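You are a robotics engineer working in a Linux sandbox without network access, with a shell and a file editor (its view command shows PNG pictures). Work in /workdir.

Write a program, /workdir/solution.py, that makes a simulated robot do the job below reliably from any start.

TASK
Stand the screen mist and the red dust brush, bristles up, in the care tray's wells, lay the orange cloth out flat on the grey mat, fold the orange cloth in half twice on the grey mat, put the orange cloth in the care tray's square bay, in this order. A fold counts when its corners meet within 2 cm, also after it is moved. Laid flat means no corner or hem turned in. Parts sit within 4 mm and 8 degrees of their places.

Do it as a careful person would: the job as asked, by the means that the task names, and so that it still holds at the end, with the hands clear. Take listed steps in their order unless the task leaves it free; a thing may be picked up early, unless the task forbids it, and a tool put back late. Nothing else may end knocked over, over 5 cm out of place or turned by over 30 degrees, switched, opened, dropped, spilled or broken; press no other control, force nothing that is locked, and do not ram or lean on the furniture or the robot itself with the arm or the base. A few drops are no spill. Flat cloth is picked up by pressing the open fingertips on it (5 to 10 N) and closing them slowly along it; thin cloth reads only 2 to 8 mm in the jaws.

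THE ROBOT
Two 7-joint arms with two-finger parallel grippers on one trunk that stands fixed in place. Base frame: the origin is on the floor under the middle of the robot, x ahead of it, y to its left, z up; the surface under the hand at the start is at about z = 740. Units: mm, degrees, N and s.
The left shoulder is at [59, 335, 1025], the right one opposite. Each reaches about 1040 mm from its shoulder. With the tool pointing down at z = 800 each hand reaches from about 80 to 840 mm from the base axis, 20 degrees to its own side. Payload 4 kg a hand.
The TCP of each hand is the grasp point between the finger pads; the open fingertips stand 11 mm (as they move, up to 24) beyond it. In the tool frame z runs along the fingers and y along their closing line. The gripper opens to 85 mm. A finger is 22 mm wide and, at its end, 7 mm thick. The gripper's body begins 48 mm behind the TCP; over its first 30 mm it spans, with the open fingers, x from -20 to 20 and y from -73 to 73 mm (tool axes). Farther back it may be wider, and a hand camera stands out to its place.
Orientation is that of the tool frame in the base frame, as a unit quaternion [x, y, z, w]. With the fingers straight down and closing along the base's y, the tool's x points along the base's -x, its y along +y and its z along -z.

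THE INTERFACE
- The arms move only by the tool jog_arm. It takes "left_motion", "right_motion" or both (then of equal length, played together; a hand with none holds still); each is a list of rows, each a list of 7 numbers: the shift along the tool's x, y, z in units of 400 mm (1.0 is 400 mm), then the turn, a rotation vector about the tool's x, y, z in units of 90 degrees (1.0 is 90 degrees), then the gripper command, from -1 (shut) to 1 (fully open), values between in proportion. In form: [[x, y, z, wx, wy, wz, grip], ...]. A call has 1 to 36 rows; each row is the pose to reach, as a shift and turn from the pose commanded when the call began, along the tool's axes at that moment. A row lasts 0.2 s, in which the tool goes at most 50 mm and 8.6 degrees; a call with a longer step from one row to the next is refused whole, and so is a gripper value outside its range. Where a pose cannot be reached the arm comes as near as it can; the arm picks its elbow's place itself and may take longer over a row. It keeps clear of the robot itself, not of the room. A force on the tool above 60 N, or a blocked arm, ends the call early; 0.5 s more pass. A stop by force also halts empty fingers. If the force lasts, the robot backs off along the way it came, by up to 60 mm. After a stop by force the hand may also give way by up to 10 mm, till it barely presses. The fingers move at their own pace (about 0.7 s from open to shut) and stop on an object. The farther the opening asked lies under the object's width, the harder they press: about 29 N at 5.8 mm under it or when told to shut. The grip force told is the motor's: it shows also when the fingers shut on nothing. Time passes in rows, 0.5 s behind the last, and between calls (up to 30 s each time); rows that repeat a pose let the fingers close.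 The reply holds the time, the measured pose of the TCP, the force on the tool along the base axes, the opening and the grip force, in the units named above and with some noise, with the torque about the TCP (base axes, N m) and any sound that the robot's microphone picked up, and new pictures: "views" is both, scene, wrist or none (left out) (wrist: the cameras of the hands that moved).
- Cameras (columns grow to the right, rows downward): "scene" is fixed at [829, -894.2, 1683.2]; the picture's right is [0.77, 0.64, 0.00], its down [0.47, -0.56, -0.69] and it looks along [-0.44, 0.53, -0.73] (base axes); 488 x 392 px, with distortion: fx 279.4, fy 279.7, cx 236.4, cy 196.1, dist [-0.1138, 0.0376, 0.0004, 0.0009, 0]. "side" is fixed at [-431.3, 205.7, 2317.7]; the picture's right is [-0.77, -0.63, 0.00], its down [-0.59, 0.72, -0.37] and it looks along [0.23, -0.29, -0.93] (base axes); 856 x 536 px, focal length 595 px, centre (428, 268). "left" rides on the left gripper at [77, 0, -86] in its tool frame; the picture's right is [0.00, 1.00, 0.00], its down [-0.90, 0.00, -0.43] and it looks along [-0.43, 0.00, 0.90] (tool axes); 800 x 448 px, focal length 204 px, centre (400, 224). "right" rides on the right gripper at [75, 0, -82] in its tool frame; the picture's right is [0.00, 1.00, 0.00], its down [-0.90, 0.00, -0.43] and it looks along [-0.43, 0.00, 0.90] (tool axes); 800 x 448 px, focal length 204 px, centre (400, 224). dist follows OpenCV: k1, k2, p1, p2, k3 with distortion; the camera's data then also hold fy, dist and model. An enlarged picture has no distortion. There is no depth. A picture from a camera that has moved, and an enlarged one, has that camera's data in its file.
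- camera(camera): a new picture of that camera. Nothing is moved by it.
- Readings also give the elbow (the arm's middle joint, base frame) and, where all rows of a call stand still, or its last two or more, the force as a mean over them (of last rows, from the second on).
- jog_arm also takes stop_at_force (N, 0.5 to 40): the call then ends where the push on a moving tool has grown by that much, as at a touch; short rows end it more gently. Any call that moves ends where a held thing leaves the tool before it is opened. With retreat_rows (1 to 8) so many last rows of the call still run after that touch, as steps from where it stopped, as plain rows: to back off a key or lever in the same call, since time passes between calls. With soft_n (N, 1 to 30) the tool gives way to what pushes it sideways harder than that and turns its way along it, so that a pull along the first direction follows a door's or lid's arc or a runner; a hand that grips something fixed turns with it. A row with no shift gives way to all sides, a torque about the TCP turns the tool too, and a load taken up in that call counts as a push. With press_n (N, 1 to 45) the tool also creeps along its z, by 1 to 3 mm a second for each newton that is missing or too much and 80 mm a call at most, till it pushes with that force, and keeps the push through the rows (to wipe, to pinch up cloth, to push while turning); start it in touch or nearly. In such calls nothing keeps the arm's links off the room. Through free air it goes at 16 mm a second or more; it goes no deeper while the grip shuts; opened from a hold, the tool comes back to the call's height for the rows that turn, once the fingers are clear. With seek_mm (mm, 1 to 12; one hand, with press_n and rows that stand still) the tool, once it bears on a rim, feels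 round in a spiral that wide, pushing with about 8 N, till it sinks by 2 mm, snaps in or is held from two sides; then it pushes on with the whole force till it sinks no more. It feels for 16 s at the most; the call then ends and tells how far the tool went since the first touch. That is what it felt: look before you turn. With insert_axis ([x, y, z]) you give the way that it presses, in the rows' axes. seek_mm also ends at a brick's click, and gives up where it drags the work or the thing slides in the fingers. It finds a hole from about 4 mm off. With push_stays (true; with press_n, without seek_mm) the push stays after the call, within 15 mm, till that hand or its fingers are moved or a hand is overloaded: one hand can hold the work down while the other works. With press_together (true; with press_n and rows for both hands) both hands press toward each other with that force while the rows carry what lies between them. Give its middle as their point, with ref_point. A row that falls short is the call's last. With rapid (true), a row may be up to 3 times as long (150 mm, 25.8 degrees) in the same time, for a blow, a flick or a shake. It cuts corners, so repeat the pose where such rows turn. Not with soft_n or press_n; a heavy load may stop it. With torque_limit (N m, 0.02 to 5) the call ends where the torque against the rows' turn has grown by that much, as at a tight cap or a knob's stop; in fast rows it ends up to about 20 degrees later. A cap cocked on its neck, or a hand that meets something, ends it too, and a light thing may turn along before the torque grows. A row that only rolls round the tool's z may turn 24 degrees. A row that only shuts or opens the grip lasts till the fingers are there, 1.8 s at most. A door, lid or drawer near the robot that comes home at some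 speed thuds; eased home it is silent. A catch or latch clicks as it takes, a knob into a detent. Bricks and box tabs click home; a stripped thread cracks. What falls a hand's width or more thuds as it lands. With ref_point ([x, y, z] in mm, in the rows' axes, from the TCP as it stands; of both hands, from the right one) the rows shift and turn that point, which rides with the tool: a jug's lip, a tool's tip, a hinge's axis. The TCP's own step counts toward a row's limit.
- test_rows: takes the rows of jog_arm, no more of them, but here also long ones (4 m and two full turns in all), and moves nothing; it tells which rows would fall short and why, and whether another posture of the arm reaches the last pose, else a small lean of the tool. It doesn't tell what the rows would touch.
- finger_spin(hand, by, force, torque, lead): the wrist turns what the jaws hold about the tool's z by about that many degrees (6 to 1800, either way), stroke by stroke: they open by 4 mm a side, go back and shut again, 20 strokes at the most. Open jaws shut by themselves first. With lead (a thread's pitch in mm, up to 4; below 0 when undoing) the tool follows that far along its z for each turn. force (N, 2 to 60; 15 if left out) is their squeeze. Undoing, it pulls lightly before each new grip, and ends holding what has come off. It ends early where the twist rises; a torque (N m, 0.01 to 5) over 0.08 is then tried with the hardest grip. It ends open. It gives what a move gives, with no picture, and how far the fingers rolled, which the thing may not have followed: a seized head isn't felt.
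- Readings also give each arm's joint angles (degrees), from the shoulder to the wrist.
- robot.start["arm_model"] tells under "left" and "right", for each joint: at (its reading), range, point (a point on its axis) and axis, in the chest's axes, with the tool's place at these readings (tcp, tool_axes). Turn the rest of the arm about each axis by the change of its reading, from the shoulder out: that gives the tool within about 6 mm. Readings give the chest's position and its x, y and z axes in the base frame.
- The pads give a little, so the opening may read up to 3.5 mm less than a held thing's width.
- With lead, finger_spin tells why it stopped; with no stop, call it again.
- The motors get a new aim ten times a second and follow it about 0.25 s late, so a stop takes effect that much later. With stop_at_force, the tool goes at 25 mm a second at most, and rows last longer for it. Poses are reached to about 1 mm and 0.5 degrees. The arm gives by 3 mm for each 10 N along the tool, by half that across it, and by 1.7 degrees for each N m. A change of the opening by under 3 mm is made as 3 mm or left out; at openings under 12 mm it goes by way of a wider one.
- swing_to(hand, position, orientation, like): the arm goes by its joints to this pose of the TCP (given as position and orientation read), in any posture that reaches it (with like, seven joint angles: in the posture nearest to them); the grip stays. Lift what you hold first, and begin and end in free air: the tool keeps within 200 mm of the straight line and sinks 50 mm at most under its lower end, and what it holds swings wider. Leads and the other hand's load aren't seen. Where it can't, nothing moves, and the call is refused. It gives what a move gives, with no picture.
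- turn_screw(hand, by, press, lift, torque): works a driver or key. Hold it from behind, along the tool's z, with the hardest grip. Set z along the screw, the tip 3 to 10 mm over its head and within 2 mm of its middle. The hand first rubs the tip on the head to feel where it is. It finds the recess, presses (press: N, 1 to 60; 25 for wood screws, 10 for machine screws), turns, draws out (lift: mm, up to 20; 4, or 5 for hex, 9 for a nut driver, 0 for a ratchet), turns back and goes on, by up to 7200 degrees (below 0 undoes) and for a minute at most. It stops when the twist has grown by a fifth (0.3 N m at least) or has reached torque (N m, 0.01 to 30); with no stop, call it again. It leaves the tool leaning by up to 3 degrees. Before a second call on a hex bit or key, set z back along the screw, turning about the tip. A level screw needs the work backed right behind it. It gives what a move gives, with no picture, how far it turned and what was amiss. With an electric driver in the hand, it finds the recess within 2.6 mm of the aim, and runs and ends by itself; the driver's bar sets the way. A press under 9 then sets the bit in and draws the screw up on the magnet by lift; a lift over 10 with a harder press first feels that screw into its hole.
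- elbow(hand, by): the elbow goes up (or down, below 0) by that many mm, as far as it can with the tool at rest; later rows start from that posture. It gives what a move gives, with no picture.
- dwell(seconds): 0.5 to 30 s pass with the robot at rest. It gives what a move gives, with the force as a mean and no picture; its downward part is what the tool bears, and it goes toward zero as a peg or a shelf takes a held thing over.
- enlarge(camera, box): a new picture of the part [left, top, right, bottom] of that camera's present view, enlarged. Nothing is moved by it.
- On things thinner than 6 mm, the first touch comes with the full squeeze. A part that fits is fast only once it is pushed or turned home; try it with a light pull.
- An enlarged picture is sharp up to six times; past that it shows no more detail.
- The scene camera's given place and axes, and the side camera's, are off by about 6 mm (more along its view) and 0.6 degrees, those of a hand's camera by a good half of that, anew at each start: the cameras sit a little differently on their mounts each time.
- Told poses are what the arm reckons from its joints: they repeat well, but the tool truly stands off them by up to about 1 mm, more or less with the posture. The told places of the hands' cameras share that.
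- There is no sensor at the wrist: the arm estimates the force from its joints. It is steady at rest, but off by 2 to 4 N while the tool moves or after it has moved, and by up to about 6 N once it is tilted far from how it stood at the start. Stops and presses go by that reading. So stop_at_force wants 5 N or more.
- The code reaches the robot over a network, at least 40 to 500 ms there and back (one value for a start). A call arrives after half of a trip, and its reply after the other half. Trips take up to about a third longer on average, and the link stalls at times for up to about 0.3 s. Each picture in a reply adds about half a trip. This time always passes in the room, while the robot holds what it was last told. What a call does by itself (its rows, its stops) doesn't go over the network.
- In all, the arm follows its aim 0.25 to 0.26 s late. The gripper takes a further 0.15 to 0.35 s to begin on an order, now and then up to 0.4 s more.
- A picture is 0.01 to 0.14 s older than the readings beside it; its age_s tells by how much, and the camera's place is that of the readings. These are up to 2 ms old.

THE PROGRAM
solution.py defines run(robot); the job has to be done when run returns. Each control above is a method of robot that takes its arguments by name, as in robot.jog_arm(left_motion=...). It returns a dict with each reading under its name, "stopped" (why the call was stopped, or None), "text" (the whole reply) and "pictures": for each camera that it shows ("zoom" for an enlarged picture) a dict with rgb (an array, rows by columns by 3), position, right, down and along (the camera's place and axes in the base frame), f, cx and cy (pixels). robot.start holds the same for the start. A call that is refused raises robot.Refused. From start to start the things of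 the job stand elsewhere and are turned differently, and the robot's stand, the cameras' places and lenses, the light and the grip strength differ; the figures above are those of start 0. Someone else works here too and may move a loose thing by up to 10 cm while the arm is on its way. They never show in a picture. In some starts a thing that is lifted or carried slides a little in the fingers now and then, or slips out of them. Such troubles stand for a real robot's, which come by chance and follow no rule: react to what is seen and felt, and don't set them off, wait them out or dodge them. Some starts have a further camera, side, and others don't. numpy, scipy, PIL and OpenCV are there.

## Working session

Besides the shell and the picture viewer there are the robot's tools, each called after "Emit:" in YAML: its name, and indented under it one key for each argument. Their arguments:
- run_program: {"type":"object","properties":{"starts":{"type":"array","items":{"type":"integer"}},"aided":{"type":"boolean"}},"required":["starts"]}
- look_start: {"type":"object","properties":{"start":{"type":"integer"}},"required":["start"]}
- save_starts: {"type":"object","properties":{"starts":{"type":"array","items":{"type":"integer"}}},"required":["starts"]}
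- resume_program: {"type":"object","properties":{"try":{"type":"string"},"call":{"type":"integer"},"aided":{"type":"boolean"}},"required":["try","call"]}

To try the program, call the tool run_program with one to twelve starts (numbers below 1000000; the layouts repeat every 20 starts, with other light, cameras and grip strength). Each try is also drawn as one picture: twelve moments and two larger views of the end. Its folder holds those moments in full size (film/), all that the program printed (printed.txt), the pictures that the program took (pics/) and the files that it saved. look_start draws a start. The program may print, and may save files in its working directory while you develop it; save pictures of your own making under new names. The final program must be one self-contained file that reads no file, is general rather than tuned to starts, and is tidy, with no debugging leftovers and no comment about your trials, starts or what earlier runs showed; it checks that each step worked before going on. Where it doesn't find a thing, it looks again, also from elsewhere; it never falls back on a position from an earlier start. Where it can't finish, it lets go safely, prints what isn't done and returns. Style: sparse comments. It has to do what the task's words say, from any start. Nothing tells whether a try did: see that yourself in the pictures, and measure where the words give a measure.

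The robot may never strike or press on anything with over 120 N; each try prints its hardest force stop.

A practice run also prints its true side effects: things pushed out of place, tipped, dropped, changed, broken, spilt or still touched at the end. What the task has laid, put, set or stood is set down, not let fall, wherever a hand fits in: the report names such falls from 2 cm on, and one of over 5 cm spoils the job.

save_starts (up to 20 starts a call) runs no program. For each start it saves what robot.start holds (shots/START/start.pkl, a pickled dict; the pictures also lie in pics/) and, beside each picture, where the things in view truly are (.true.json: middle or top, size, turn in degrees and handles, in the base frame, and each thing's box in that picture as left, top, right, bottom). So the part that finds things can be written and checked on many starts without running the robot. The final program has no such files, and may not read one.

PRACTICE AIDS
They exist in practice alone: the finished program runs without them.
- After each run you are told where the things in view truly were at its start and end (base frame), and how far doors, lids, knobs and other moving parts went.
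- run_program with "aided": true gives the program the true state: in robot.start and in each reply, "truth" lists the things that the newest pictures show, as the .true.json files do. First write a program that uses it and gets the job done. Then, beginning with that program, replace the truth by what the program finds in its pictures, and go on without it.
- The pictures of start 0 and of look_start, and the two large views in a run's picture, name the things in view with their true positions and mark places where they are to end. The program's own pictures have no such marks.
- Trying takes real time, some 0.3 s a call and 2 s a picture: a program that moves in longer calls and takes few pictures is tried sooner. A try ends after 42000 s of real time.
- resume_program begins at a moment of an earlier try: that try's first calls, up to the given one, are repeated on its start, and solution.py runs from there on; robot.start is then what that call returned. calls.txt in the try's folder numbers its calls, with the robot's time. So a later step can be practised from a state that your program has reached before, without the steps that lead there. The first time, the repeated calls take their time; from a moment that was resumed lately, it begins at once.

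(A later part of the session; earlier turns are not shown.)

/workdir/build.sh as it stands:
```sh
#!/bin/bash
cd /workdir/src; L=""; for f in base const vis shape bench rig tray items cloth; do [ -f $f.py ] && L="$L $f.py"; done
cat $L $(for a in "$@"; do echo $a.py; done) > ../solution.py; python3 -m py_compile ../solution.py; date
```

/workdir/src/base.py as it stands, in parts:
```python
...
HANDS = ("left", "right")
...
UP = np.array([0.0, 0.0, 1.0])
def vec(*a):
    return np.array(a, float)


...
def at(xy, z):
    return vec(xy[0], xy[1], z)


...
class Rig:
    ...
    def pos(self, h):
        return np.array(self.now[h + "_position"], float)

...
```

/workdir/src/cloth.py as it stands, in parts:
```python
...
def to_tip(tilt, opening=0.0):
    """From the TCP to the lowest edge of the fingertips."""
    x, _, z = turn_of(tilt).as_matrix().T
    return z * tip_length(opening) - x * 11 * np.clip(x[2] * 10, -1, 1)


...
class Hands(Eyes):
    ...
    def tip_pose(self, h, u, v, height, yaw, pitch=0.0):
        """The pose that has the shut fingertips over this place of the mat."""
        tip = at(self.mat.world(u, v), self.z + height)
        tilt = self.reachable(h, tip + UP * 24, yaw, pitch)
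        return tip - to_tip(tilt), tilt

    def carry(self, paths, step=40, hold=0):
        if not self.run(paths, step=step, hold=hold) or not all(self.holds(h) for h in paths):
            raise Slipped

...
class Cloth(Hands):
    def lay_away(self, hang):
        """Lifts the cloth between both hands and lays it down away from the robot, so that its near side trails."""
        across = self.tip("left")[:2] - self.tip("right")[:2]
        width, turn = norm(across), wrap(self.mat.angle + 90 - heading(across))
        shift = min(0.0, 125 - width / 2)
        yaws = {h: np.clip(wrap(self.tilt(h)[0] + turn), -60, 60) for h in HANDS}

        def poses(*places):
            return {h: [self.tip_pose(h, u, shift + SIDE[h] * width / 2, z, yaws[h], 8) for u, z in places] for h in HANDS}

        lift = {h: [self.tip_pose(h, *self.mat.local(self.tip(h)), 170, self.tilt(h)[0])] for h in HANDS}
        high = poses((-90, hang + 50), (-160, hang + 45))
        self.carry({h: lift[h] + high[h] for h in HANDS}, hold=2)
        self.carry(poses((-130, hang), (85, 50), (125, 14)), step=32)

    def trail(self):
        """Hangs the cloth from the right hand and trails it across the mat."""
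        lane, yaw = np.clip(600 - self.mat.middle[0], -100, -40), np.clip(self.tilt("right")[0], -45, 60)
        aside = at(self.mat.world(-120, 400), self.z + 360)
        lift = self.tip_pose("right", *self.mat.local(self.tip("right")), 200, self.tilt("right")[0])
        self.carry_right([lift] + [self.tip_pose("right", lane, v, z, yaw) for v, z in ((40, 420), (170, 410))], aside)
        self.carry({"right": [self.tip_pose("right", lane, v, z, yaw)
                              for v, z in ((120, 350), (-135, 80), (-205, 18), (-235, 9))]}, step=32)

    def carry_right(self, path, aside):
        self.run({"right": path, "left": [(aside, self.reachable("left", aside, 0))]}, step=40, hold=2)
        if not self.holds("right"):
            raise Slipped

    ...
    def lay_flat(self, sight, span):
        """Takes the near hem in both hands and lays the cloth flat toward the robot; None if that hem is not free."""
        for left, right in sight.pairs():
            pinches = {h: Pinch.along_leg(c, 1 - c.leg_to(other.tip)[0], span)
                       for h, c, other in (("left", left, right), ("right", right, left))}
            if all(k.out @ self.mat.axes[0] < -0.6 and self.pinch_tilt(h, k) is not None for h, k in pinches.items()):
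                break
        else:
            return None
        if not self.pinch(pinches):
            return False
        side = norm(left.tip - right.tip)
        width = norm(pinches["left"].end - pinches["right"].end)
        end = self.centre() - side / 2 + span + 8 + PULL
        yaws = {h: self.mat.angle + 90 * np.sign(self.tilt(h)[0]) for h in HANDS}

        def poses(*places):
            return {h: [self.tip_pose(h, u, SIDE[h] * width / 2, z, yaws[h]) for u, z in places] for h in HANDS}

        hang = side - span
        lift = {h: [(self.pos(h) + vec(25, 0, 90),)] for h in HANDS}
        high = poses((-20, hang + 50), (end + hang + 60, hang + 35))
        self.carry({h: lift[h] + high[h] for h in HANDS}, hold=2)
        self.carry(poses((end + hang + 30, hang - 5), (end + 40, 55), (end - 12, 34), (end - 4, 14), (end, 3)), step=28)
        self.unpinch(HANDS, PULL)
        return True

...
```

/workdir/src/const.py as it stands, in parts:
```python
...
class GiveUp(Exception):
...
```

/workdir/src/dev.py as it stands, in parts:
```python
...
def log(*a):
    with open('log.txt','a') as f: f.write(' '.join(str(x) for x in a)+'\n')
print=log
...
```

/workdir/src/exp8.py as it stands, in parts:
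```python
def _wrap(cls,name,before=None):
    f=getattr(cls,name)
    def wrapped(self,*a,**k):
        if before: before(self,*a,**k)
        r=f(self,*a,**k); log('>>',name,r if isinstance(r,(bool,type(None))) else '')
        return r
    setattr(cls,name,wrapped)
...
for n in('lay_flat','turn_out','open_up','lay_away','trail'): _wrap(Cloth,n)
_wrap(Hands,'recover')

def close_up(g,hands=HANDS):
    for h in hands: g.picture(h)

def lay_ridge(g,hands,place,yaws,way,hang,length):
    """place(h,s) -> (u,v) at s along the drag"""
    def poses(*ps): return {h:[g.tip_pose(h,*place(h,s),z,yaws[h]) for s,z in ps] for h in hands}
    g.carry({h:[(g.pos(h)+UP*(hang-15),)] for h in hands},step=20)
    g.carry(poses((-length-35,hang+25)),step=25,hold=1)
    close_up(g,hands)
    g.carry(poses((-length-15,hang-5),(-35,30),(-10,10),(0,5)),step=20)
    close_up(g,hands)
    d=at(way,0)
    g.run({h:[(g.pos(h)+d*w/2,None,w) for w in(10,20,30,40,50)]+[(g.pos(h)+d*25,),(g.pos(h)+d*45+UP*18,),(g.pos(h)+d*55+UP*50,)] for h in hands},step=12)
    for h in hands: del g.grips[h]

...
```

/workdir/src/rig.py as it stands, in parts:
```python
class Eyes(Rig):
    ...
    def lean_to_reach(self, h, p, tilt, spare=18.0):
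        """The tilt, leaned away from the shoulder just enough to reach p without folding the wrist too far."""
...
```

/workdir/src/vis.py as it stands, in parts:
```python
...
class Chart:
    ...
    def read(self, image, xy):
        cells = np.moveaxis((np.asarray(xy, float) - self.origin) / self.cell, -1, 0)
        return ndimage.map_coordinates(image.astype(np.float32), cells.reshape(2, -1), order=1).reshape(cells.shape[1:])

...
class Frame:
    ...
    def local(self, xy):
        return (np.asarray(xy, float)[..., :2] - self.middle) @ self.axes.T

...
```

```bash
cd /workdir && python3 - <<'E'
s=open('src/cloth.py').read()
s=s.replace("""        lift = {h: [self.tip_pose(h, *self.mat.local(self.tip(h)), 170, self.tilt(h)[0])] for h in HANDS}
""","""        lift = {h: [self.lifted(h, 170)] for h in HANDS}
""")
s=s.replace("""        lift = self.tip_pose("right", *self.mat.local(self.tip("right")), 200, self.tilt("right")[0])
        self.carry_right([lift] + [""","""        self.carry_right([self.lifted("right", 200)] + [""")
s=s.replace("lift = {h: [(self.pos(h) + vec(25, 0, 90),)] for h in HANDS}","lift = {h: [self.lifted(h, 110)] for h in HANDS}")
s=s.replace("""    def carry(self, paths""","""    def lifted(self, h, height):
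        tip = at(self.tip(h), self.z + height)
        tilt = self.lean_to_reach(h, tip + UP * 24, self.tilt(h))
        return tip - to_tip(tilt), tilt

    def carry(self, paths""")
open('src/cloth.py','w').write(s)
s=open('src/exp8.py').read()
s=s.replace("g.carry({h:[(g.pos(h)+UP*(hang-15),)] for h in hands},step=20)","g.carry({h:[g.lifted(h,hang+5)] for h in hands},step=20)")
s=s.replace("_wrap(Hands,'recover')","""_wrap(Hands,'recover')
def _cap(self,*a):
    if self.now['time_s']>300: raise GiveUp('cap')
_wrap(Cloth,'lay_flat',_cap)""")
open('src/exp8.py','w').write(s)
E
./build.sh dev exp8 guard; for c in flat kite ; do CLOTH=$c NH=8 python3 mock.py 1 14 10 3 2>&1 | uniq | cut -c1-150 | head -40; done; cat > tmp/t.py <<'E'
_flat=Cloth.flat; _n=[0]
def flat(self,s):
    _n[0]+=1
    return _flat(self,s) if _n[0]>2 else None
Cloth.flat=flat
_lf=Cloth.lay_flat
Cloth.lay_flat=lambda self,s,sp: _lf(self,s,sp) if _n[0]>1 else None
E
cp tmp/t.py src/t.py; ./build.sh dev exp8 t guard; CLOTH=flat NH=8 python3 mock.py 1 14 10 3 2>&1 | uniq | cut -c1-150 | head -40; grep -E '>>|PINCH' tmp/mock/log.txt;  ./build.sh dev exp8 guard
```

```text
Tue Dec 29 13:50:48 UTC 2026
start 1
sim time 102
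start 14
sim time 107
start 10
sim time 102
start 3
sim time 101
start 1
sim time 433
start 14
sim time 321
start 10
sim time 427
start 3
sim time 428
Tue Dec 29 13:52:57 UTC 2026
start 1
sim time 152
start 14
sim time 160
start 10
sim time 152
start 3
sim time 151
   PINCH left start [501, 22] out 135 span 56.0 share 1.0 tilt [45.00535601  0.          0.        ]
   PINCH right start [501, -212] out -134 span 56.0 share 1.0 tilt [-44.93175873   0.           0.        ]
>> pinch True
>> lay_away None
>> turn_out True
   PINCH left start [509, 43] out -179 span 56.0 share 1.0 tilt [-89.98928799   0.           0.        ]
   PINCH right start [509, -233] out -179 span 56.0 share 1.0 tilt [90.13648255  0.          0.        ]
>> pinch True
>> lay_flat True
>> lay_flat True
   PINCH left start [618, 36] out 0 span 56.0 share 0.5 tilt [-90.   0.   0.]
   PINCH right start [618, -226] out 0 span 56.0 share 0.5 tilt [90.  0.  0.]
>> pinch True
   PINCH left start [608, -95] out 90 span 56.0 share 0.5 tilt [-2.84217094e-14  0.00000000e+00  0.00000000e+00]
>> pinch True
   PINCH left start [618, 24] out 90 span 60 share 1.0 tilt [2.48689958e-14 0.00000000e+00 0.00000000e+00]
>> pinch True
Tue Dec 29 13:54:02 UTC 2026
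```

Emit:
run_program:
  starts: [0,1,3,4,5,6,8,11,12,14,16,19]
  aided: true

```text
start 0: the program ran to its end; ended at 308 s after 143 calls; force stops 0; side effects: none; picture: runs/011_start0/film.png
truly, at the start (base frame, mm): screen mist middle [516.0, 294.0, 785.0], turned -87.0 degrees; red dust brush middle [508.0, 224.0, 768.0], turned 44.0 degrees; orange cloth middle [555.0, -303.0, 762.0], its own corners [[553.0, -313.0, 741.0], [534.0, -404.0, 741.0], [555.0, -283.0, 808.0], [616.0, -231.0, 741.0]], 27% lying open; grey mat top [668.0, -45.0, 740.0], turned -90.0 degrees; care tray's square bay top [657.0, 265.0, 744.0], turned -90.0 degrees; care tray middle [688.0, 265.0, 755.0], turned -90.0 degrees; white charging lead middle [767.0, -410.0, 742.0]
truly, at the end (base frame, mm): screen mist middle [516.0, 294.0, 785.0], turned -87.0 degrees; red dust brush middle [508.0, 224.0, 768.0], turned 44.0 degrees; orange cloth middle [727.0, -57.0, 745.0], its own corners [[616.0, -193.0, 747.0], [590.0, 68.0, 741.0], [761.0, 64.0, 741.0], [780.0, -174.0, 750.0]], 67% lying open; grey mat top [668.0, -45.0, 740.0], turned -90.0 degrees; care tray's square bay top [657.0, 265.0, 744.0], turned -90.0 degrees; care tray middle [688.0, 265.0, 755.0], turned -90.0 degrees; small flat plug middle [866.0, -384.0, 744.0], turned -90.0 degrees; white charging lead middle [767.0, -410.0, 742.0]; wide plug middle [867.0, -436.0, 744.0], turned -90.0 degrees; silver phone middle [1001.0, -405.0, 772.0], turned -90.0 degrees; round pin plug middle [870.0, -508.0, 744.0], turned -90.0 degrees; purple phone middle [983.0, -490.0, 772.0], turned -90.0 degrees; black charging lead middle [768.0, -534.0, 742.0]; wide plug middle [867.0, -560.0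, 744.0], turned -90.0 degrees

start 1: the program ran to its end; ended at 250 s after 118 calls; force stops 0; side effects: none; picture: runs/011_start1/film.png
truly, at the start (base frame, mm): screen mist middle [346.0, 287.0, 785.0], turned -65.0 degrees; red dust brush middle [365.0, 223.0, 768.0], turned 102.0 degrees; orange cloth middle [401.0, -263.0, 764.0], its own corners [[405.0, -269.0, 740.0], [388.0, -363.0, 741.0], [408.0, -234.0, 778.0], [436.0, -170.0, 741.0]], 23% lying open; grey mat top [518.0, 5.0, 740.0], turned -90.0 degrees; care tray's square bay top [507.0, 315.0, 744.0], turned -90.0 degrees; white charging lead middle [617.0, -360.0, 742.0]; care tray middle [538.0, 315.0, 755.0], turned -90.0 degrees; small flat plug middle [716.0, -334.0, 744.0], turned -90.0 degrees; wide plug middle [717.0, -386.0, 744.0], turned -90.0 degrees; black charging lead middle [618.0, -484.0, 742.0]
truly, at the end (base frame, mm): screen mist middle [346.0, 287.0, 785.0], turned -65.0 degrees; red dust brush middle [365.0, 223.0, 768.0], turned 102.0 degrees; orange cloth middle [509.0, -94.0, 753.0], its own corners [[546.0, 22.0, 740.0], [516.0, -128.0, 740.0], [437.0, -163.0, 744.0], [553.0, 36.0, 754.0]], 34% lying open; grey mat top [518.0, 5.0, 740.0], turned -90.0 degrees; care tray's square bay top [507.0, 315.0, 744.0], turned -90.0 degrees; white charging lead middle [617.0, -360.0, 742.0]; small flat plug middle [716.0, -334.0, 744.0], turned -90.0 degrees; wide plug middle [717.0, -386.0, 744.0], turned -90.0 degrees; black charging lead middle [618.0, -484.0, 742.0]; round pin plug middle [720.0, -458.0, 744.0], turned -90.0 degrees; wide plug middle [717.0, -510.0, 744.0], turned -90.0 degrees; silver phone middle [851.0, -355.0,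 772.0], turned -90.0 degrees; care tray middle [538.0, 315.0, 755.0], turned -90.0 degrees; white charging lead middle [618.0, -608.0, 742.0]; purple phone middle [833.0, -440.0, 772.0], turned -90.0 degrees

start 3: the program ran to its end; ended at 317 s after 152 calls; force stops 0; side effects: none; picture: runs/011_start3/film.png
truly, at the start (base frame, mm): screen mist middle [472.0, 238.0, 785.0], turned -90.0 degrees; red dust brush middle [448.0, 188.0, 768.0], turned 5.0 degrees; orange cloth middle [508.0, -368.0, 767.0], its own corners [[520.0, -378.0, 741.0], [492.0, -467.0, 741.0], [503.0, -344.0, 788.0], [572.0, -273.0, 741.0]], 22% lying open; grey mat top [618.0, -95.0, 740.0], turned -90.0 degrees; care tray's square bay top [607.0, 215.0, 744.0], turned -90.0 degrees; care tray middle [638.0, 215.0, 755.0], turned -90.0 degrees; white charging lead middle [717.0, -460.0, 742.0]
truly, at the end (base frame, mm): screen mist middle [472.0, 238.0, 785.0], turned -90.0 degrees; red dust brush middle [448.0, 188.0, 768.0], turned 5.0 degrees; orange cloth middle [652.0, -114.0, 743.0], its own corners [[796.0, 24.0, 751.0], [537.0, 20.0, 742.0], [507.0, -220.0, 743.0], [764.0, -223.0, 746.0]], 89% lying open; grey mat top [618.0, -95.0, 740.0], turned -90.0 degrees; care tray's square bay top [607.0, 215.0, 744.0], turned -90.0 degrees; care tray middle [638.0, 215.0, 755.0], turned -90.0 degrees; small flat plug middle [816.0, -434.0, 744.0], turned -90.0 degrees; white charging lead middle [717.0, -460.0, 742.0]; wide plug middle [817.0, -486.0, 744.0], turned -90.0 degrees; silver phone middle [951.0, -455.0, 772.0], turned -90.0 degrees; round pin plug middle [820.0, -558.0, 744.0], turned -90.0 degrees; purple phone middle [933.0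, -540.0, 772.0], turned -90.0 degrees; black charging lead middle [718.0, -584.0, 742.0]; wide plug middle [817.0, -610.0, 744.0], turned -90.0 degrees

start 4: the program ran to its end; ended at 295 s after 133 calls; force stops 0; side effects: none; picture: runs/011_start4/film.png
truly, at the start (base frame, mm): screen mist middle [401.0, 405.0, 785.0], turned -83.0 degrees; red dust brush middle [393.0, 336.0, 768.0], turned 152.0 degrees; orange cloth middle [470.0, -209.0, 763.0], its own corners [[468.0, -224.0, 742.0], [460.0, -310.0, 741.0], [470.0, -178.0, 783.0], [483.0, -108.0, 741.0]], 22% lying open; grey mat top [568.0, 55.0, 740.0], turned -90.0 degrees; care tray's square bay top [557.0, 365.0, 744.0], turned -90.0 degrees; care tray middle [588.0, 365.0, 755.0], turned -90.0 degrees; white charging lead middle [667.0, -310.0, 742.0]
truly, at the end (base frame, mm): screen mist middle [401.0, 405.0, 785.0], turned -83.0 degrees; red dust brush middle [393.0, 336.0, 768.0], turned 152.0 degrees; orange cloth middle [535.0, -53.0, 753.0], its own corners [[600.0, -37.0, 741.0], [525.0, -158.0, 741.0], [521.0, 28.0, 741.0], [519.0, 107.0, 741.0]], 41% lying open; grey mat top [568.0, 55.0, 740.0], turned -90.0 degrees; care tray's square bay top [557.0, 365.0, 744.0], turned -90.0 degrees; white charging lead middle [667.0, -310.0, 742.0]; small flat plug middle [766.0, -284.0, 744.0], turned -90.0 degrees; wide plug middle [767.0, -336.0, 744.0], turned -90.0 degrees; black charging lead middle [667.0, -434.0, 742.0]; round pin plug middle [770.0, -408.0, 744.0], turned -90.0 degrees; wide plug middle [767.0, -460.0, 744.0], turned -90.0 degrees; silver phone middle [901.0, -305.0, 772.0], turned -90.0 degrees; white charging lead middle [668.0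, -558.0, 742.0]; care tray middle [588.0, 365.0, 755.0], turned -90.0 degrees; purple phone middle [883.0, -390.0, 772.0], turned -90.0 degrees; small flat plug middle [766.0, -532.0, 744.0], turned -90.0 degrees

start 5: the program ran to its end; ended at 219 s after 104 calls; force stops 0; side effects: none; picture: runs/011_start5/film.png
truly, at the start (base frame, mm): screen mist middle [437.0, 275.0, 785.0], turned -89.0 degrees; red dust brush middle [459.0, 194.0, 768.0], turned -158.0 degrees; orange cloth middle [517.0, -360.0, 763.0], its own corners [[518.0, -371.0, 740.0], [524.0, -463.0, 741.0], [520.0, -332.0, 779.0], [542.0, -256.0, 741.0]], 23% lying open; grey mat top [618.0, -45.0, 740.0], turned -90.0 degrees; care tray's square bay top [607.0, 265.0, 744.0], turned -90.0 degrees; care tray middle [638.0, 265.0, 755.0], turned -90.0 degrees; white charging lead middle [717.0, -410.0, 742.0]; small flat plug middle [816.0, -384.0, 744.0], turned -90.0 degrees
truly, at the end (base frame, mm): screen mist middle [437.0, 275.0, 785.0], turned -89.0 degrees; red dust brush middle [459.0, 194.0, 768.0], turned -158.0 degrees; orange cloth middle [638.0, -46.0, 742.0], its own corners [[779.0, 98.0, 741.0], [507.0, 101.0, 741.0], [505.0, -192.0, 741.0], [783.0, -193.0, 741.0]], 93% lying open; grey mat top [618.0, -45.0, 740.0], turned -90.0 degrees; care tray's square bay top [607.0, 265.0, 744.0], turned -90.0 degrees; care tray middle [638.0, 265.0, 755.0], turned -90.0 degrees; white charging lead middle [717.0, -410.0, 742.0]; small flat plug middle [816.0, -384.0, 744.0], turned -90.0 degrees; wide plug middle [817.0, -436.0, 744.0], turned -90.0 degrees; black charging lead middle [718.0, -534.0, 742.0]

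start 6: the program ran to its end; ended at 279 s after 130 calls; force stops 0; side effects: none; picture: runs/011_start6/film.png
truly, at the start (base frame, mm): screen mist middle [343.0, 343.0, 785.0], turned -81.0 degrees; red dust brush middle [344.0, 250.0, 768.0], turned -147.0 degrees; orange cloth middle [411.0, -296.0, 762.0], its own corners [[423.0, -301.0, 741.0], [411.0, -393.0, 741.0], [399.0, -279.0, 807.0], [459.0, -199.0, 741.0]], 24% lying open; grey mat top [518.0, 5.0, 740.0], turned -90.0 degrees; care tray's square bay top [507.0, 315.0, 744.0], turned -90.0 degrees; care tray middle [538.0, 315.0, 755.0], turned -90.0 degrees; white charging lead middle [617.0, -360.0, 742.0]
truly, at the end (base frame, mm): screen mist middle [343.0, 343.0, 785.0], turned -81.0 degrees; red dust brush middle [344.0, 250.0, 768.0], turned -147.0 degrees; orange cloth middle [627.0, 5.0, 753.0], its own corners [[645.0, 169.0, 775.0], [519.0, -31.0, 741.0], [635.0, -132.0, 741.0], [665.0, 96.0, 741.0]], 34% lying open; grey mat top [518.0, 5.0, 740.0], turned -90.0 degrees; care tray's square bay top [507.0, 315.0, 744.0], turned -90.0 degrees; care tray middle [538.0, 315.0, 755.0], turned -90.0 degrees; small flat plug middle [716.0, -334.0, 744.0], turned -90.0 degrees; white charging lead middle [617.0, -360.0, 742.0]; wide plug middle [717.0, -386.0, 744.0], turned -90.0 degrees; silver phone middle [851.0, -355.0, 772.0], turned -90.0 degrees; round pin plug middle [720.0, -458.0, 744.0], turned -90.0 degrees; purple phone middle [833.0, -440.0, 772.0], turned -90.0 degrees; black charging lead middle [617.0, -484.0, 742.0]; wide plug middle [717.0, -510.0, 744.0], turned -90.0 degrees

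start 8: the program ran to its end; ended at 341 s after 166 calls; force stops 0; side effects: none; picture: runs/011_start8/film.png
truly, at the start (base frame, mm): screen mist middle [463.0, 374.0, 785.0], turned 45.0 degrees; red dust brush middle [436.0, 273.0, 768.0], turned -87.0 degrees; orange cloth middle [511.0, -223.0, 764.0], its own corners [[523.0, -224.0, 741.0], [524.0, -322.0, 741.0], [491.0, -205.0, 803.0], [552.0, -113.0, 745.0]], 24% lying open; grey mat top [618.0, 55.0, 740.0], turned -90.0 degrees; care tray's square bay top [607.0, 365.0, 744.0], turned -90.0 degrees; care tray middle [638.0, 365.0, 755.0], turned -90.0 degrees
truly, at the end (base frame, mm): screen mist middle [463.0, 374.0, 785.0], turned 45.0 degrees; red dust brush middle [436.0, 273.0, 768.0], turned -87.0 degrees; orange cloth middle [686.0, 45.0, 752.0], its own corners [[541.0, 104.0, 741.0], [732.0, 108.0, 751.0], [752.0, -70.0, 764.0], [697.0, 10.0, 741.0]], 44% lying open; grey mat top [618.0, 55.0, 740.0], turned -90.0 degrees; care tray's square bay top [607.0, 365.0, 744.0], turned -90.0 degrees; care tray middle [638.0, 365.0, 755.0], turned -90.0 degrees; small flat plug middle [816.0, -284.0, 744.0], turned -90.0 degrees; white charging lead middle [717.0, -310.0, 742.0]; wide plug middle [817.0, -336.0, 744.0], turned -90.0 degrees; silver phone middle [951.0, -305.0, 772.0], turned -90.0 degrees; round pin plug middle [820.0, -408.0, 744.0], turned -90.0 degrees; purple phone middle [933.0, -390.0, 772.0], turned -90.0 degrees; black charging lead middle [717.0, -434.0, 742.0]

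start 11: the program ran to its end; ended at 242 s after 117 calls; force stops 0; side effects: none; picture: runs/011_start11/film.png
truly, at the start (base frame, mm): screen mist middle [463.0, 385.0, 785.0], turned -91.0 degrees; red dust brush middle [453.0, 301.0, 768.0], turned -123.0 degrees; orange cloth middle [516.0, -228.0, 765.0], its own corners [[563.0, -239.0, 741.0], [578.0, -310.0, 742.0], [523.0, -186.0, 792.0], [517.0, -140.0, 748.0]], 25% lying open; grey mat top [618.0, 55.0, 740.0], turned -90.0 degrees; care tray's square bay top [607.0, 365.0, 744.0], turned -90.0 degrees; care tray middle [638.0, 365.0, 755.0], turned -90.0 degrees
truly, at the end (base frame, mm): screen mist middle [463.0, 385.0, 785.0], turned -91.0 degrees; red dust brush middle [453.0, 301.0, 768.0], turned -123.0 degrees; orange cloth middle [601.0, -101.0, 755.0], its own corners [[585.0, -8.0, 741.0], [584.0, -38.0, 740.0], [565.0, -198.0, 741.0], [568.0, -140.0, 782.0]], 26% lying open; grey mat top [618.0, 55.0, 740.0], turned -90.0 degrees; care tray's square bay top [607.0, 365.0, 744.0], turned -90.0 degrees; white charging lead middle [717.0, -310.0, 742.0]; small flat plug middle [816.0, -284.0, 744.0], turned -90.0 degrees; wide plug middle [817.0, -336.0, 744.0], turned -90.0 degrees; black charging lead middle [717.0, -434.0, 742.0]; round pin plug middle [820.0, -408.0, 744.0], turned -90.0 degrees; wide plug middle [817.0, -460.0, 744.0], turned -90.0 degrees; silver phone middle [951.0, -305.0, 772.0], turned -90.0 degrees; care tray middle [638.0, 365.0, 755.0], turned -90.0 degrees; white charging lead middle [717.0, -558.0, 742.0]; purple phone middle [933.0, -390.0, 772.0], turned -90.0 degrees; small flat plug middle [816.0, -532.0, 744.0], turned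 -90.0 degrees

start 12: the program ran to its end; ended at 309 s after 141 calls; force stops 0; side effects: none; picture: runs/011_start12/film.png
truly, at the start (base frame, mm): screen mist middle [416.0, 326.0, 785.0], turned -89.0 degrees; red dust brush middle [416.0, 279.0, 768.0], turned -179.0 degrees; orange cloth middle [482.0, -245.0, 763.0], its own corners [[487.0, -262.0, 741.0], [497.0, -355.0, 741.0], [460.0, -214.0, 783.0], [496.0, -135.0, 741.0]], 23% lying open; grey mat top [568.0, 5.0, 740.0], turned -90.0 degrees; care tray's square bay top [557.0, 315.0, 744.0], turned -90.0 degrees; care tray middle [588.0, 315.0, 755.0], turned -90.0 degrees; white charging lead middle [667.0, -360.0, 742.0]
truly, at the end (base frame, mm): screen mist middle [416.0, 326.0, 785.0], turned -89.0 degrees; red dust brush middle [416.0, 279.0, 768.0], turned -179.0 degrees; orange cloth middle [550.0, 5.0, 749.0], its own corners [[460.0, 92.0, 745.0], [462.0, -8.0, 741.0], [715.0, -67.0, 762.0], [466.0, -118.0, 741.0]], 47% lying open; grey mat top [568.0, 5.0, 740.0], turned -90.0 degrees; care tray's square bay top [557.0, 315.0, 744.0], turned -90.0 degrees; care tray middle [588.0, 315.0, 755.0], turned -90.0 degrees; white charging lead middle [667.0, -360.0, 742.0]; small flat plug middle [766.0, -334.0, 744.0], turned -90.0 degrees; wide plug middle [767.0, -386.0, 744.0], turned -90.0 degrees; black charging lead middle [668.0, -484.0, 742.0]

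start 14: the program ran to its end; ended at 259 s after 121 calls; force stops 0; side effects: none; picture: runs/011_start14/film.png
truly, at the start (base frame, mm): screen mist middle [552.0, 348.0, 785.0], turned 26.0 degrees; red dust brush middle [557.0, 263.0, 768.0], turned 119.0 degrees; orange cloth middle [627.0, -288.0, 766.0], its own corners [[624.0, -288.0, 741.0], [608.0, -381.0, 741.0], [676.0, -292.0, 782.0], [683.0, -174.0, 741.0]], 22% lying open; grey mat top [718.0, 5.0, 740.0], turned -90.0 degrees; care tray's square bay top [707.0, 315.0, 744.0], turned -90.0 degrees; care tray middle [738.0, 315.0, 755.0], turned -90.0 degrees
truly, at the end (base frame, mm): screen mist middle [552.0, 348.0, 785.0], turned 26.0 degrees; red dust brush middle [557.0, 263.0, 768.0], turned 119.0 degrees; orange cloth middle [641.0, -84.0, 753.0], its own corners [[642.0, 21.0, 748.0], [671.0, 70.0, 759.0], [663.0, -99.0, 741.0], [640.0, -230.0, 761.0]], 41% lying open; grey mat top [718.0, 5.0, 740.0], turned -90.0 degrees; care tray's square bay top [707.0, 315.0, 744.0], turned -90.0 degrees; white charging lead middle [817.0, -360.0, 742.0]; small flat plug middle [916.0, -334.0, 744.0], turned -90.0 degrees; black charging lead middle [817.0, -484.0, 742.0]; wide plug middle [917.0, -386.0, 744.0], turned -90.0 degrees; round pin plug middle [920.0, -458.0, 744.0], turned -90.0 degrees; care tray middle [738.0, 315.0, 755.0], turned -90.0 degrees; wide plug middle [917.0, -510.0, 744.0], turned -90.0 degrees; white charging lead middle [817.0, -608.0, 742.0]

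start 16: the program ran to its end; ended at 323 s after 148 calls; force stops 0; side effects: none; picture: runs/011_start16/film.png
truly, at the start (base frame, mm): screen mist middle [402.0, 301.0, 785.0], turned -150.0 degrees; red dust brush middle [409.0, 234.0, 768.0], turned 106.0 degrees; orange cloth middle [466.0, -328.0, 764.0], its own corners [[470.0, -333.0, 741.0], [511.0, -422.0, 741.0], [490.0, -287.0, 792.0], [457.0, -211.0, 741.0]], 23% lying open; grey mat top [568.0, -45.0, 740.0], turned -90.0 degrees; care tray's square bay top [557.0, 265.0, 744.0], turned -90.0 degrees; care tray middle [588.0, 265.0, 755.0], turned -90.0 degrees; white charging lead middle [667.0, -410.0, 742.0]; small flat plug middle [766.0, -384.0, 744.0], turned -90.0 degrees; wide plug middle [767.0, -436.0, 744.0], turned -90.0 degrees; black charging lead middle [667.0, -534.0, 742.0]; round pin plug middle [770.0, -508.0, 744.0], turned -90.0 degrees; silver phone middle [901.0, -405.0, 772.0], turned -90.0 degrees
truly, at the end (base frame, mm): screen mist middle [402.0, 301.0, 785.0], turned -150.0 degrees; red dust brush middle [409.0, 234.0, 768.0], turned 106.0 degrees; orange cloth middle [675.0, -59.0, 756.0], its own corners [[614.0, -121.0, 742.0], [690.0, -86.0, 763.0], [682.0, 53.0, 758.0], [702.0, -84.0, 751.0]], 21% lying open; grey mat top [568.0, -45.0, 740.0], turned -90.0 degrees; care tray's square bay top [557.0, 265.0, 744.0], turned -90.0 degrees; care tray middle [588.0, 265.0, 755.0], turned -90.0 degrees; small flat plug middle [766.0, -384.0, 744.0], turned -90.0 degrees; white charging lead middle [667.0, -410.0, 742.0]; wide plug middle [767.0, -436.0, 744.0], turned -90.0 degrees; silver phone middle [901.0, -405.0, 772.0], turned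 -90.0 degrees; round pin plug middle [770.0, -508.0, 744.0], turned -90.0 degrees; purple phone middle [883.0, -490.0, 772.0], turned -90.0 degrees; black charging lead middle [667.0, -534.0, 742.0]

start 19: the program ran to its end; ended at 330 s after 139 calls; force stops 0; side effects: none; picture: runs/011_start19/film.png
truly, at the start (base frame, mm): screen mist middle [419.0, 437.0, 785.0], turned -11.0 degrees; red dust brush middle [418.0, 357.0, 768.0], turned -87.0 degrees; orange cloth middle [439.0, -175.0, 767.0], its own corners [[459.0, -199.0, 741.0], [444.0, -273.0, 741.0], [441.0, -148.0, 787.0], [489.0, -86.0, 741.0]], 22% lying open; grey mat top [568.0, 105.0, 740.0], turned -90.0 degrees; care tray's square bay top [557.0, 415.0, 744.0], turned -90.0 degrees; care tray middle [588.0, 415.0, 755.0], turned -90.0 degrees
truly, at the end (base frame, mm): screen mist middle [419.0, 437.0, 785.0], turned -11.0 degrees; red dust brush middle [418.0, 357.0, 768.0], turned -87.0 degrees; orange cloth middle [656.0, 99.0, 750.0], its own corners [[490.0, 114.0, 741.0], [668.0, 194.0, 747.0], [672.0, 163.0, 741.0], [653.0, 10.0, 742.0]], 49% lying open; grey mat top [568.0, 105.0, 740.0], turned -90.0 degrees; care tray's square bay top [557.0, 415.0, 744.0], turned -90.0 degrees; small flat plug middle [766.0, -234.0, 744.0], turned -90.0 degrees; white charging lead middle [667.0, -260.0, 742.0]; wide plug middle [767.0, -286.0, 744.0], turned -90.0 degrees; silver phone middle [901.0, -255.0, 772.0], turned -90.0 degrees; round pin plug middle [770.0, -358.0, 744.0], turned -90.0 degrees; purple phone middle [883.0, -340.0, 772.0], turned -90.0 degrees; black charging lead middle [667.0, -384.0, 742.0]; care tray middle [588.0, 415.0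, 755.0], turned -90.0 degrees; wide plug middle [767.0, -410.0, 744.0], turned -90.0 degrees
```

```bash
cd /workdir; cat > story.py <<'E'
import sys,re,glob
run=sys.argv[1]
for d in sorted(glob.glob(f'runs/{run}_start*'),key=lambda f:int(f.split('start')[1])):
    if len(sys.argv)>2 and d.split('start')[1] not in sys.argv[2:]: continue
    out=[];pend=[];n=0
    for l in open(d+'/log.txt'):
        l=l.strip()
        m=re.match(r'#(\d+)',l)
        if m: n=m[1]
        if l.startswith('VAR'): out.append(l)
        elif l.startswith('PINCH'): w=l.split(); pend.append(w[1][0]+str(int(float(l.split('span')[1].split()[0]))))
        elif l.startswith('>> pinch'): out.append('/'.join(pend)+('+' if 'True' in l else '-')+f'@{n}'); pend=[]
        elif l.startswith('>>'):
            w=l.split()
            if w[1] in('trail','lay_away','recover'): out.append(w[1].upper())
            elif w[-1]!='None': out.append(f'[{w[1]} {w[-1][0] if len(w)>2 else ""}]')
        elif '!!' in l: out.append('!'+n+'('+re.sub(r'.*\(row \d+: ','',l.split('!!')[1])[:22]+')')
        elif 'STOP' in l and 'held thing' not in l: out.append('STOP'+n)
        elif not m and re.match('[A-Z]{4}',l): out.append(l[:70])
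    print(d.split('start')[1]+':',' '.join(out))
E
python3 story.py 011
```

```text
0: VAR 56.0 2.0 7 6 r46+@23 TRAIL [open_up T] r46+@38 TRAIL l56+@47 LAY_AWAY l56+@58 LAY_AWAY [open_up T] l56/r56+@70 [lay_flat T] [lay_flat T] r46+@84 TRAIL l56+@93 LAY_AWAY [open_up T] r56+@106 TRAIL l56+@115 LAY_AWAY [open_up T] l56/r56+@127 LAY_AWAY [turn_out T] l56/r56+@139 LAY_AWAY [turn_out T] GIVEUP the cloth does not lie flat
1: VAR 68.0 2.0 10 6 r46+@23 TRAIL l68+@32 LAY_AWAY [open_up T] l68/r68+@44 LAY_AWAY [turn_out T] l68/r68+@56 [lay_flat T] [lay_flat T] l68/r68+@69 LAY_AWAY [turn_out T] r68+@82 TRAIL [open_up T] r46+@97 TRAIL [open_up T] r46+@112 TRAIL [open_up T] GIVEUP the cloth does not lie flat
3: VAR 56.0 7.0 10 6 r46+@23 TRAIL l56+@32 LAY_AWAY [open_up T] r56+@49 TRAIL l56+@58 LAY_AWAY [open_up T] r46+@71 TRAIL [open_up T] r46+@86 TRAIL [open_up T] r46+@101 TRAIL [open_up T] r46+@116 TRAIL l56+@125 LAY_AWAY l56+@136 LAY_AWAY [open_up T] l56/r56+@148 LAY_AWAY [turn_out T] GIVEUP the cloth does not lie flat
4: VAR 68.0 7.0 7 6 r68+@23 TRAIL [open_up T] r46+@38 TRAIL l68+@47 LAY_AWAY [open_up T] r68+@60 TRAIL [open_up T] r46+@75 TRAIL l68+@84 LAY_AWAY [open_up T] r46+@97 TRAIL [open_up T] r46+@112 TRAIL [open_up T] r46+@127 TRAIL [open_up T] GIVEUP the cloth does not lie flat
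5: VAR 56.0 2.0 10 6 r46+@23 TRAIL [open_up T] l56/r56+@37 LAY_AWAY [turn_out T] l56/r56+@49 [lay_flat T] [lay_flat T] l56/r56+@62 LAY_AWAY [turn_out T] l56/r56+@74 [lay_flat T] [lay_flat T] l56/r56+@87 LAY_AWAY [turn_out T] l56/r56+@99 [lay_flat T] [lay_flat T] GIVEUP the cloth does not lie flat
6: VAR 68.0 2.0 10 6 r46+@23 TRAIL [open_up T] r46+@38 TRAIL l68+@47 LAY_AWAY !54(the arm would meet the) l68-@55 l78+@62 LAY_AWAY [open_up T] l68/r68+@74 [lay_flat T] [lay_flat T] l68/r68+@87 LAY_AWAY [turn_out T] l68/r68+@99 LAY_AWAY [turn_out T] r46+@112 TRAIL [open_up T] l68/r68+@126 LAY_AWAY [turn_out T] GIVEUP the cloth does not lie flat
8: VAR 56.0 7.0 7 6 r46+@23 TRAIL [open_up T] r46+@38 TRAIL l56+@47 LAY_AWAY l56+@58 LAY_AWAY [open_up T] r46+@71 TRAIL l56+@80 LAY_AWAY l56+@91 LAY_AWAY [open_up T] r46+@108 TRAIL [open_up T] r46+@123 TRAIL [open_up T] r46+@138 TRAIL [open_up T] r46+@153 TRAIL l56+@162 LAY_AWAY [open_up T] GIVEUP the cloth does not lie flat
11: VAR 68.0 7.0 10 6 r46-@27 [open_up F] r54+@36 TRAIL [open_up T] r46+@51 TRAIL [open_up T] r46+@66 TRAIL [open_up T] r46+@81 TRAIL [open_up T] r46+@96 TRAIL [open_up T] r46+@111 TRAIL [open_up T] GIVEUP the cloth does not lie flat
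12: VAR 56.0 2.0 10 3.5 r46+@23 TRAIL [open_up T] r46-@42 [open_up F] l64/r64+@50 LAY_AWAY [turn_out T] r46+@63 TRAIL [open_up T] r46+@78 TRAIL l56+@87 LAY_AWAY [open_up T] r56+@100 TRAIL l56+@109 LAY_AWAY l56+@120 LAY_AWAY [open_up T] l56/r56+@136 [lay_flat T] [lay_flat T] GIVEUP the cloth does not lie flat
14: VAR 68.0 2.0 7 3.5 r68+@23 TRAIL [open_up T] r46+@38 TRAIL l68+@47 LAY_AWAY [open_up T] l68/r68+@59 LAY_AWAY [turn_out T] r46+@72 TRAIL [open_up T] r46-@91 [open_up F] r54+@100 TRAIL [open_up T] r46+@115 TRAIL [open_up T] GIVEUP the cloth does not lie flat
16: VAR 56.0 7.0 10 3.5 r46+@23 TRAIL l56+@32 LAY_AWAY [open_up T] r46+@49 TRAIL [open_up T] r46+@64 TRAIL [open_up T] r46+@79 TRAIL [open_up T] r46+@94 TRAIL l56+@103 LAY_AWAY [open_up T] r46+@120 TRAIL [open_up T] r46+@135 TRAIL l56+@144 LAY_AWAY [open_up T] GIVEUP the cloth does not lie flat
19: VAR 68.0 7.0 10 3.5 r46+@23 TRAIL [open_up T] r46+@38 TRAIL l68+@47 LAY_AWAY [open_up T] !56(the arm would meet the) r68-@57 [open_up F] r76+@66 TRAIL l68+@75 LAY_AWAY [open_up T] r46+@92 TRAIL [open_up T] r46+@107 TRAIL [open_up T] r46+@122 TRAIL l68+@131 LAY_AWAY [open_up T] GIVEUP the cloth does not lie flat
```

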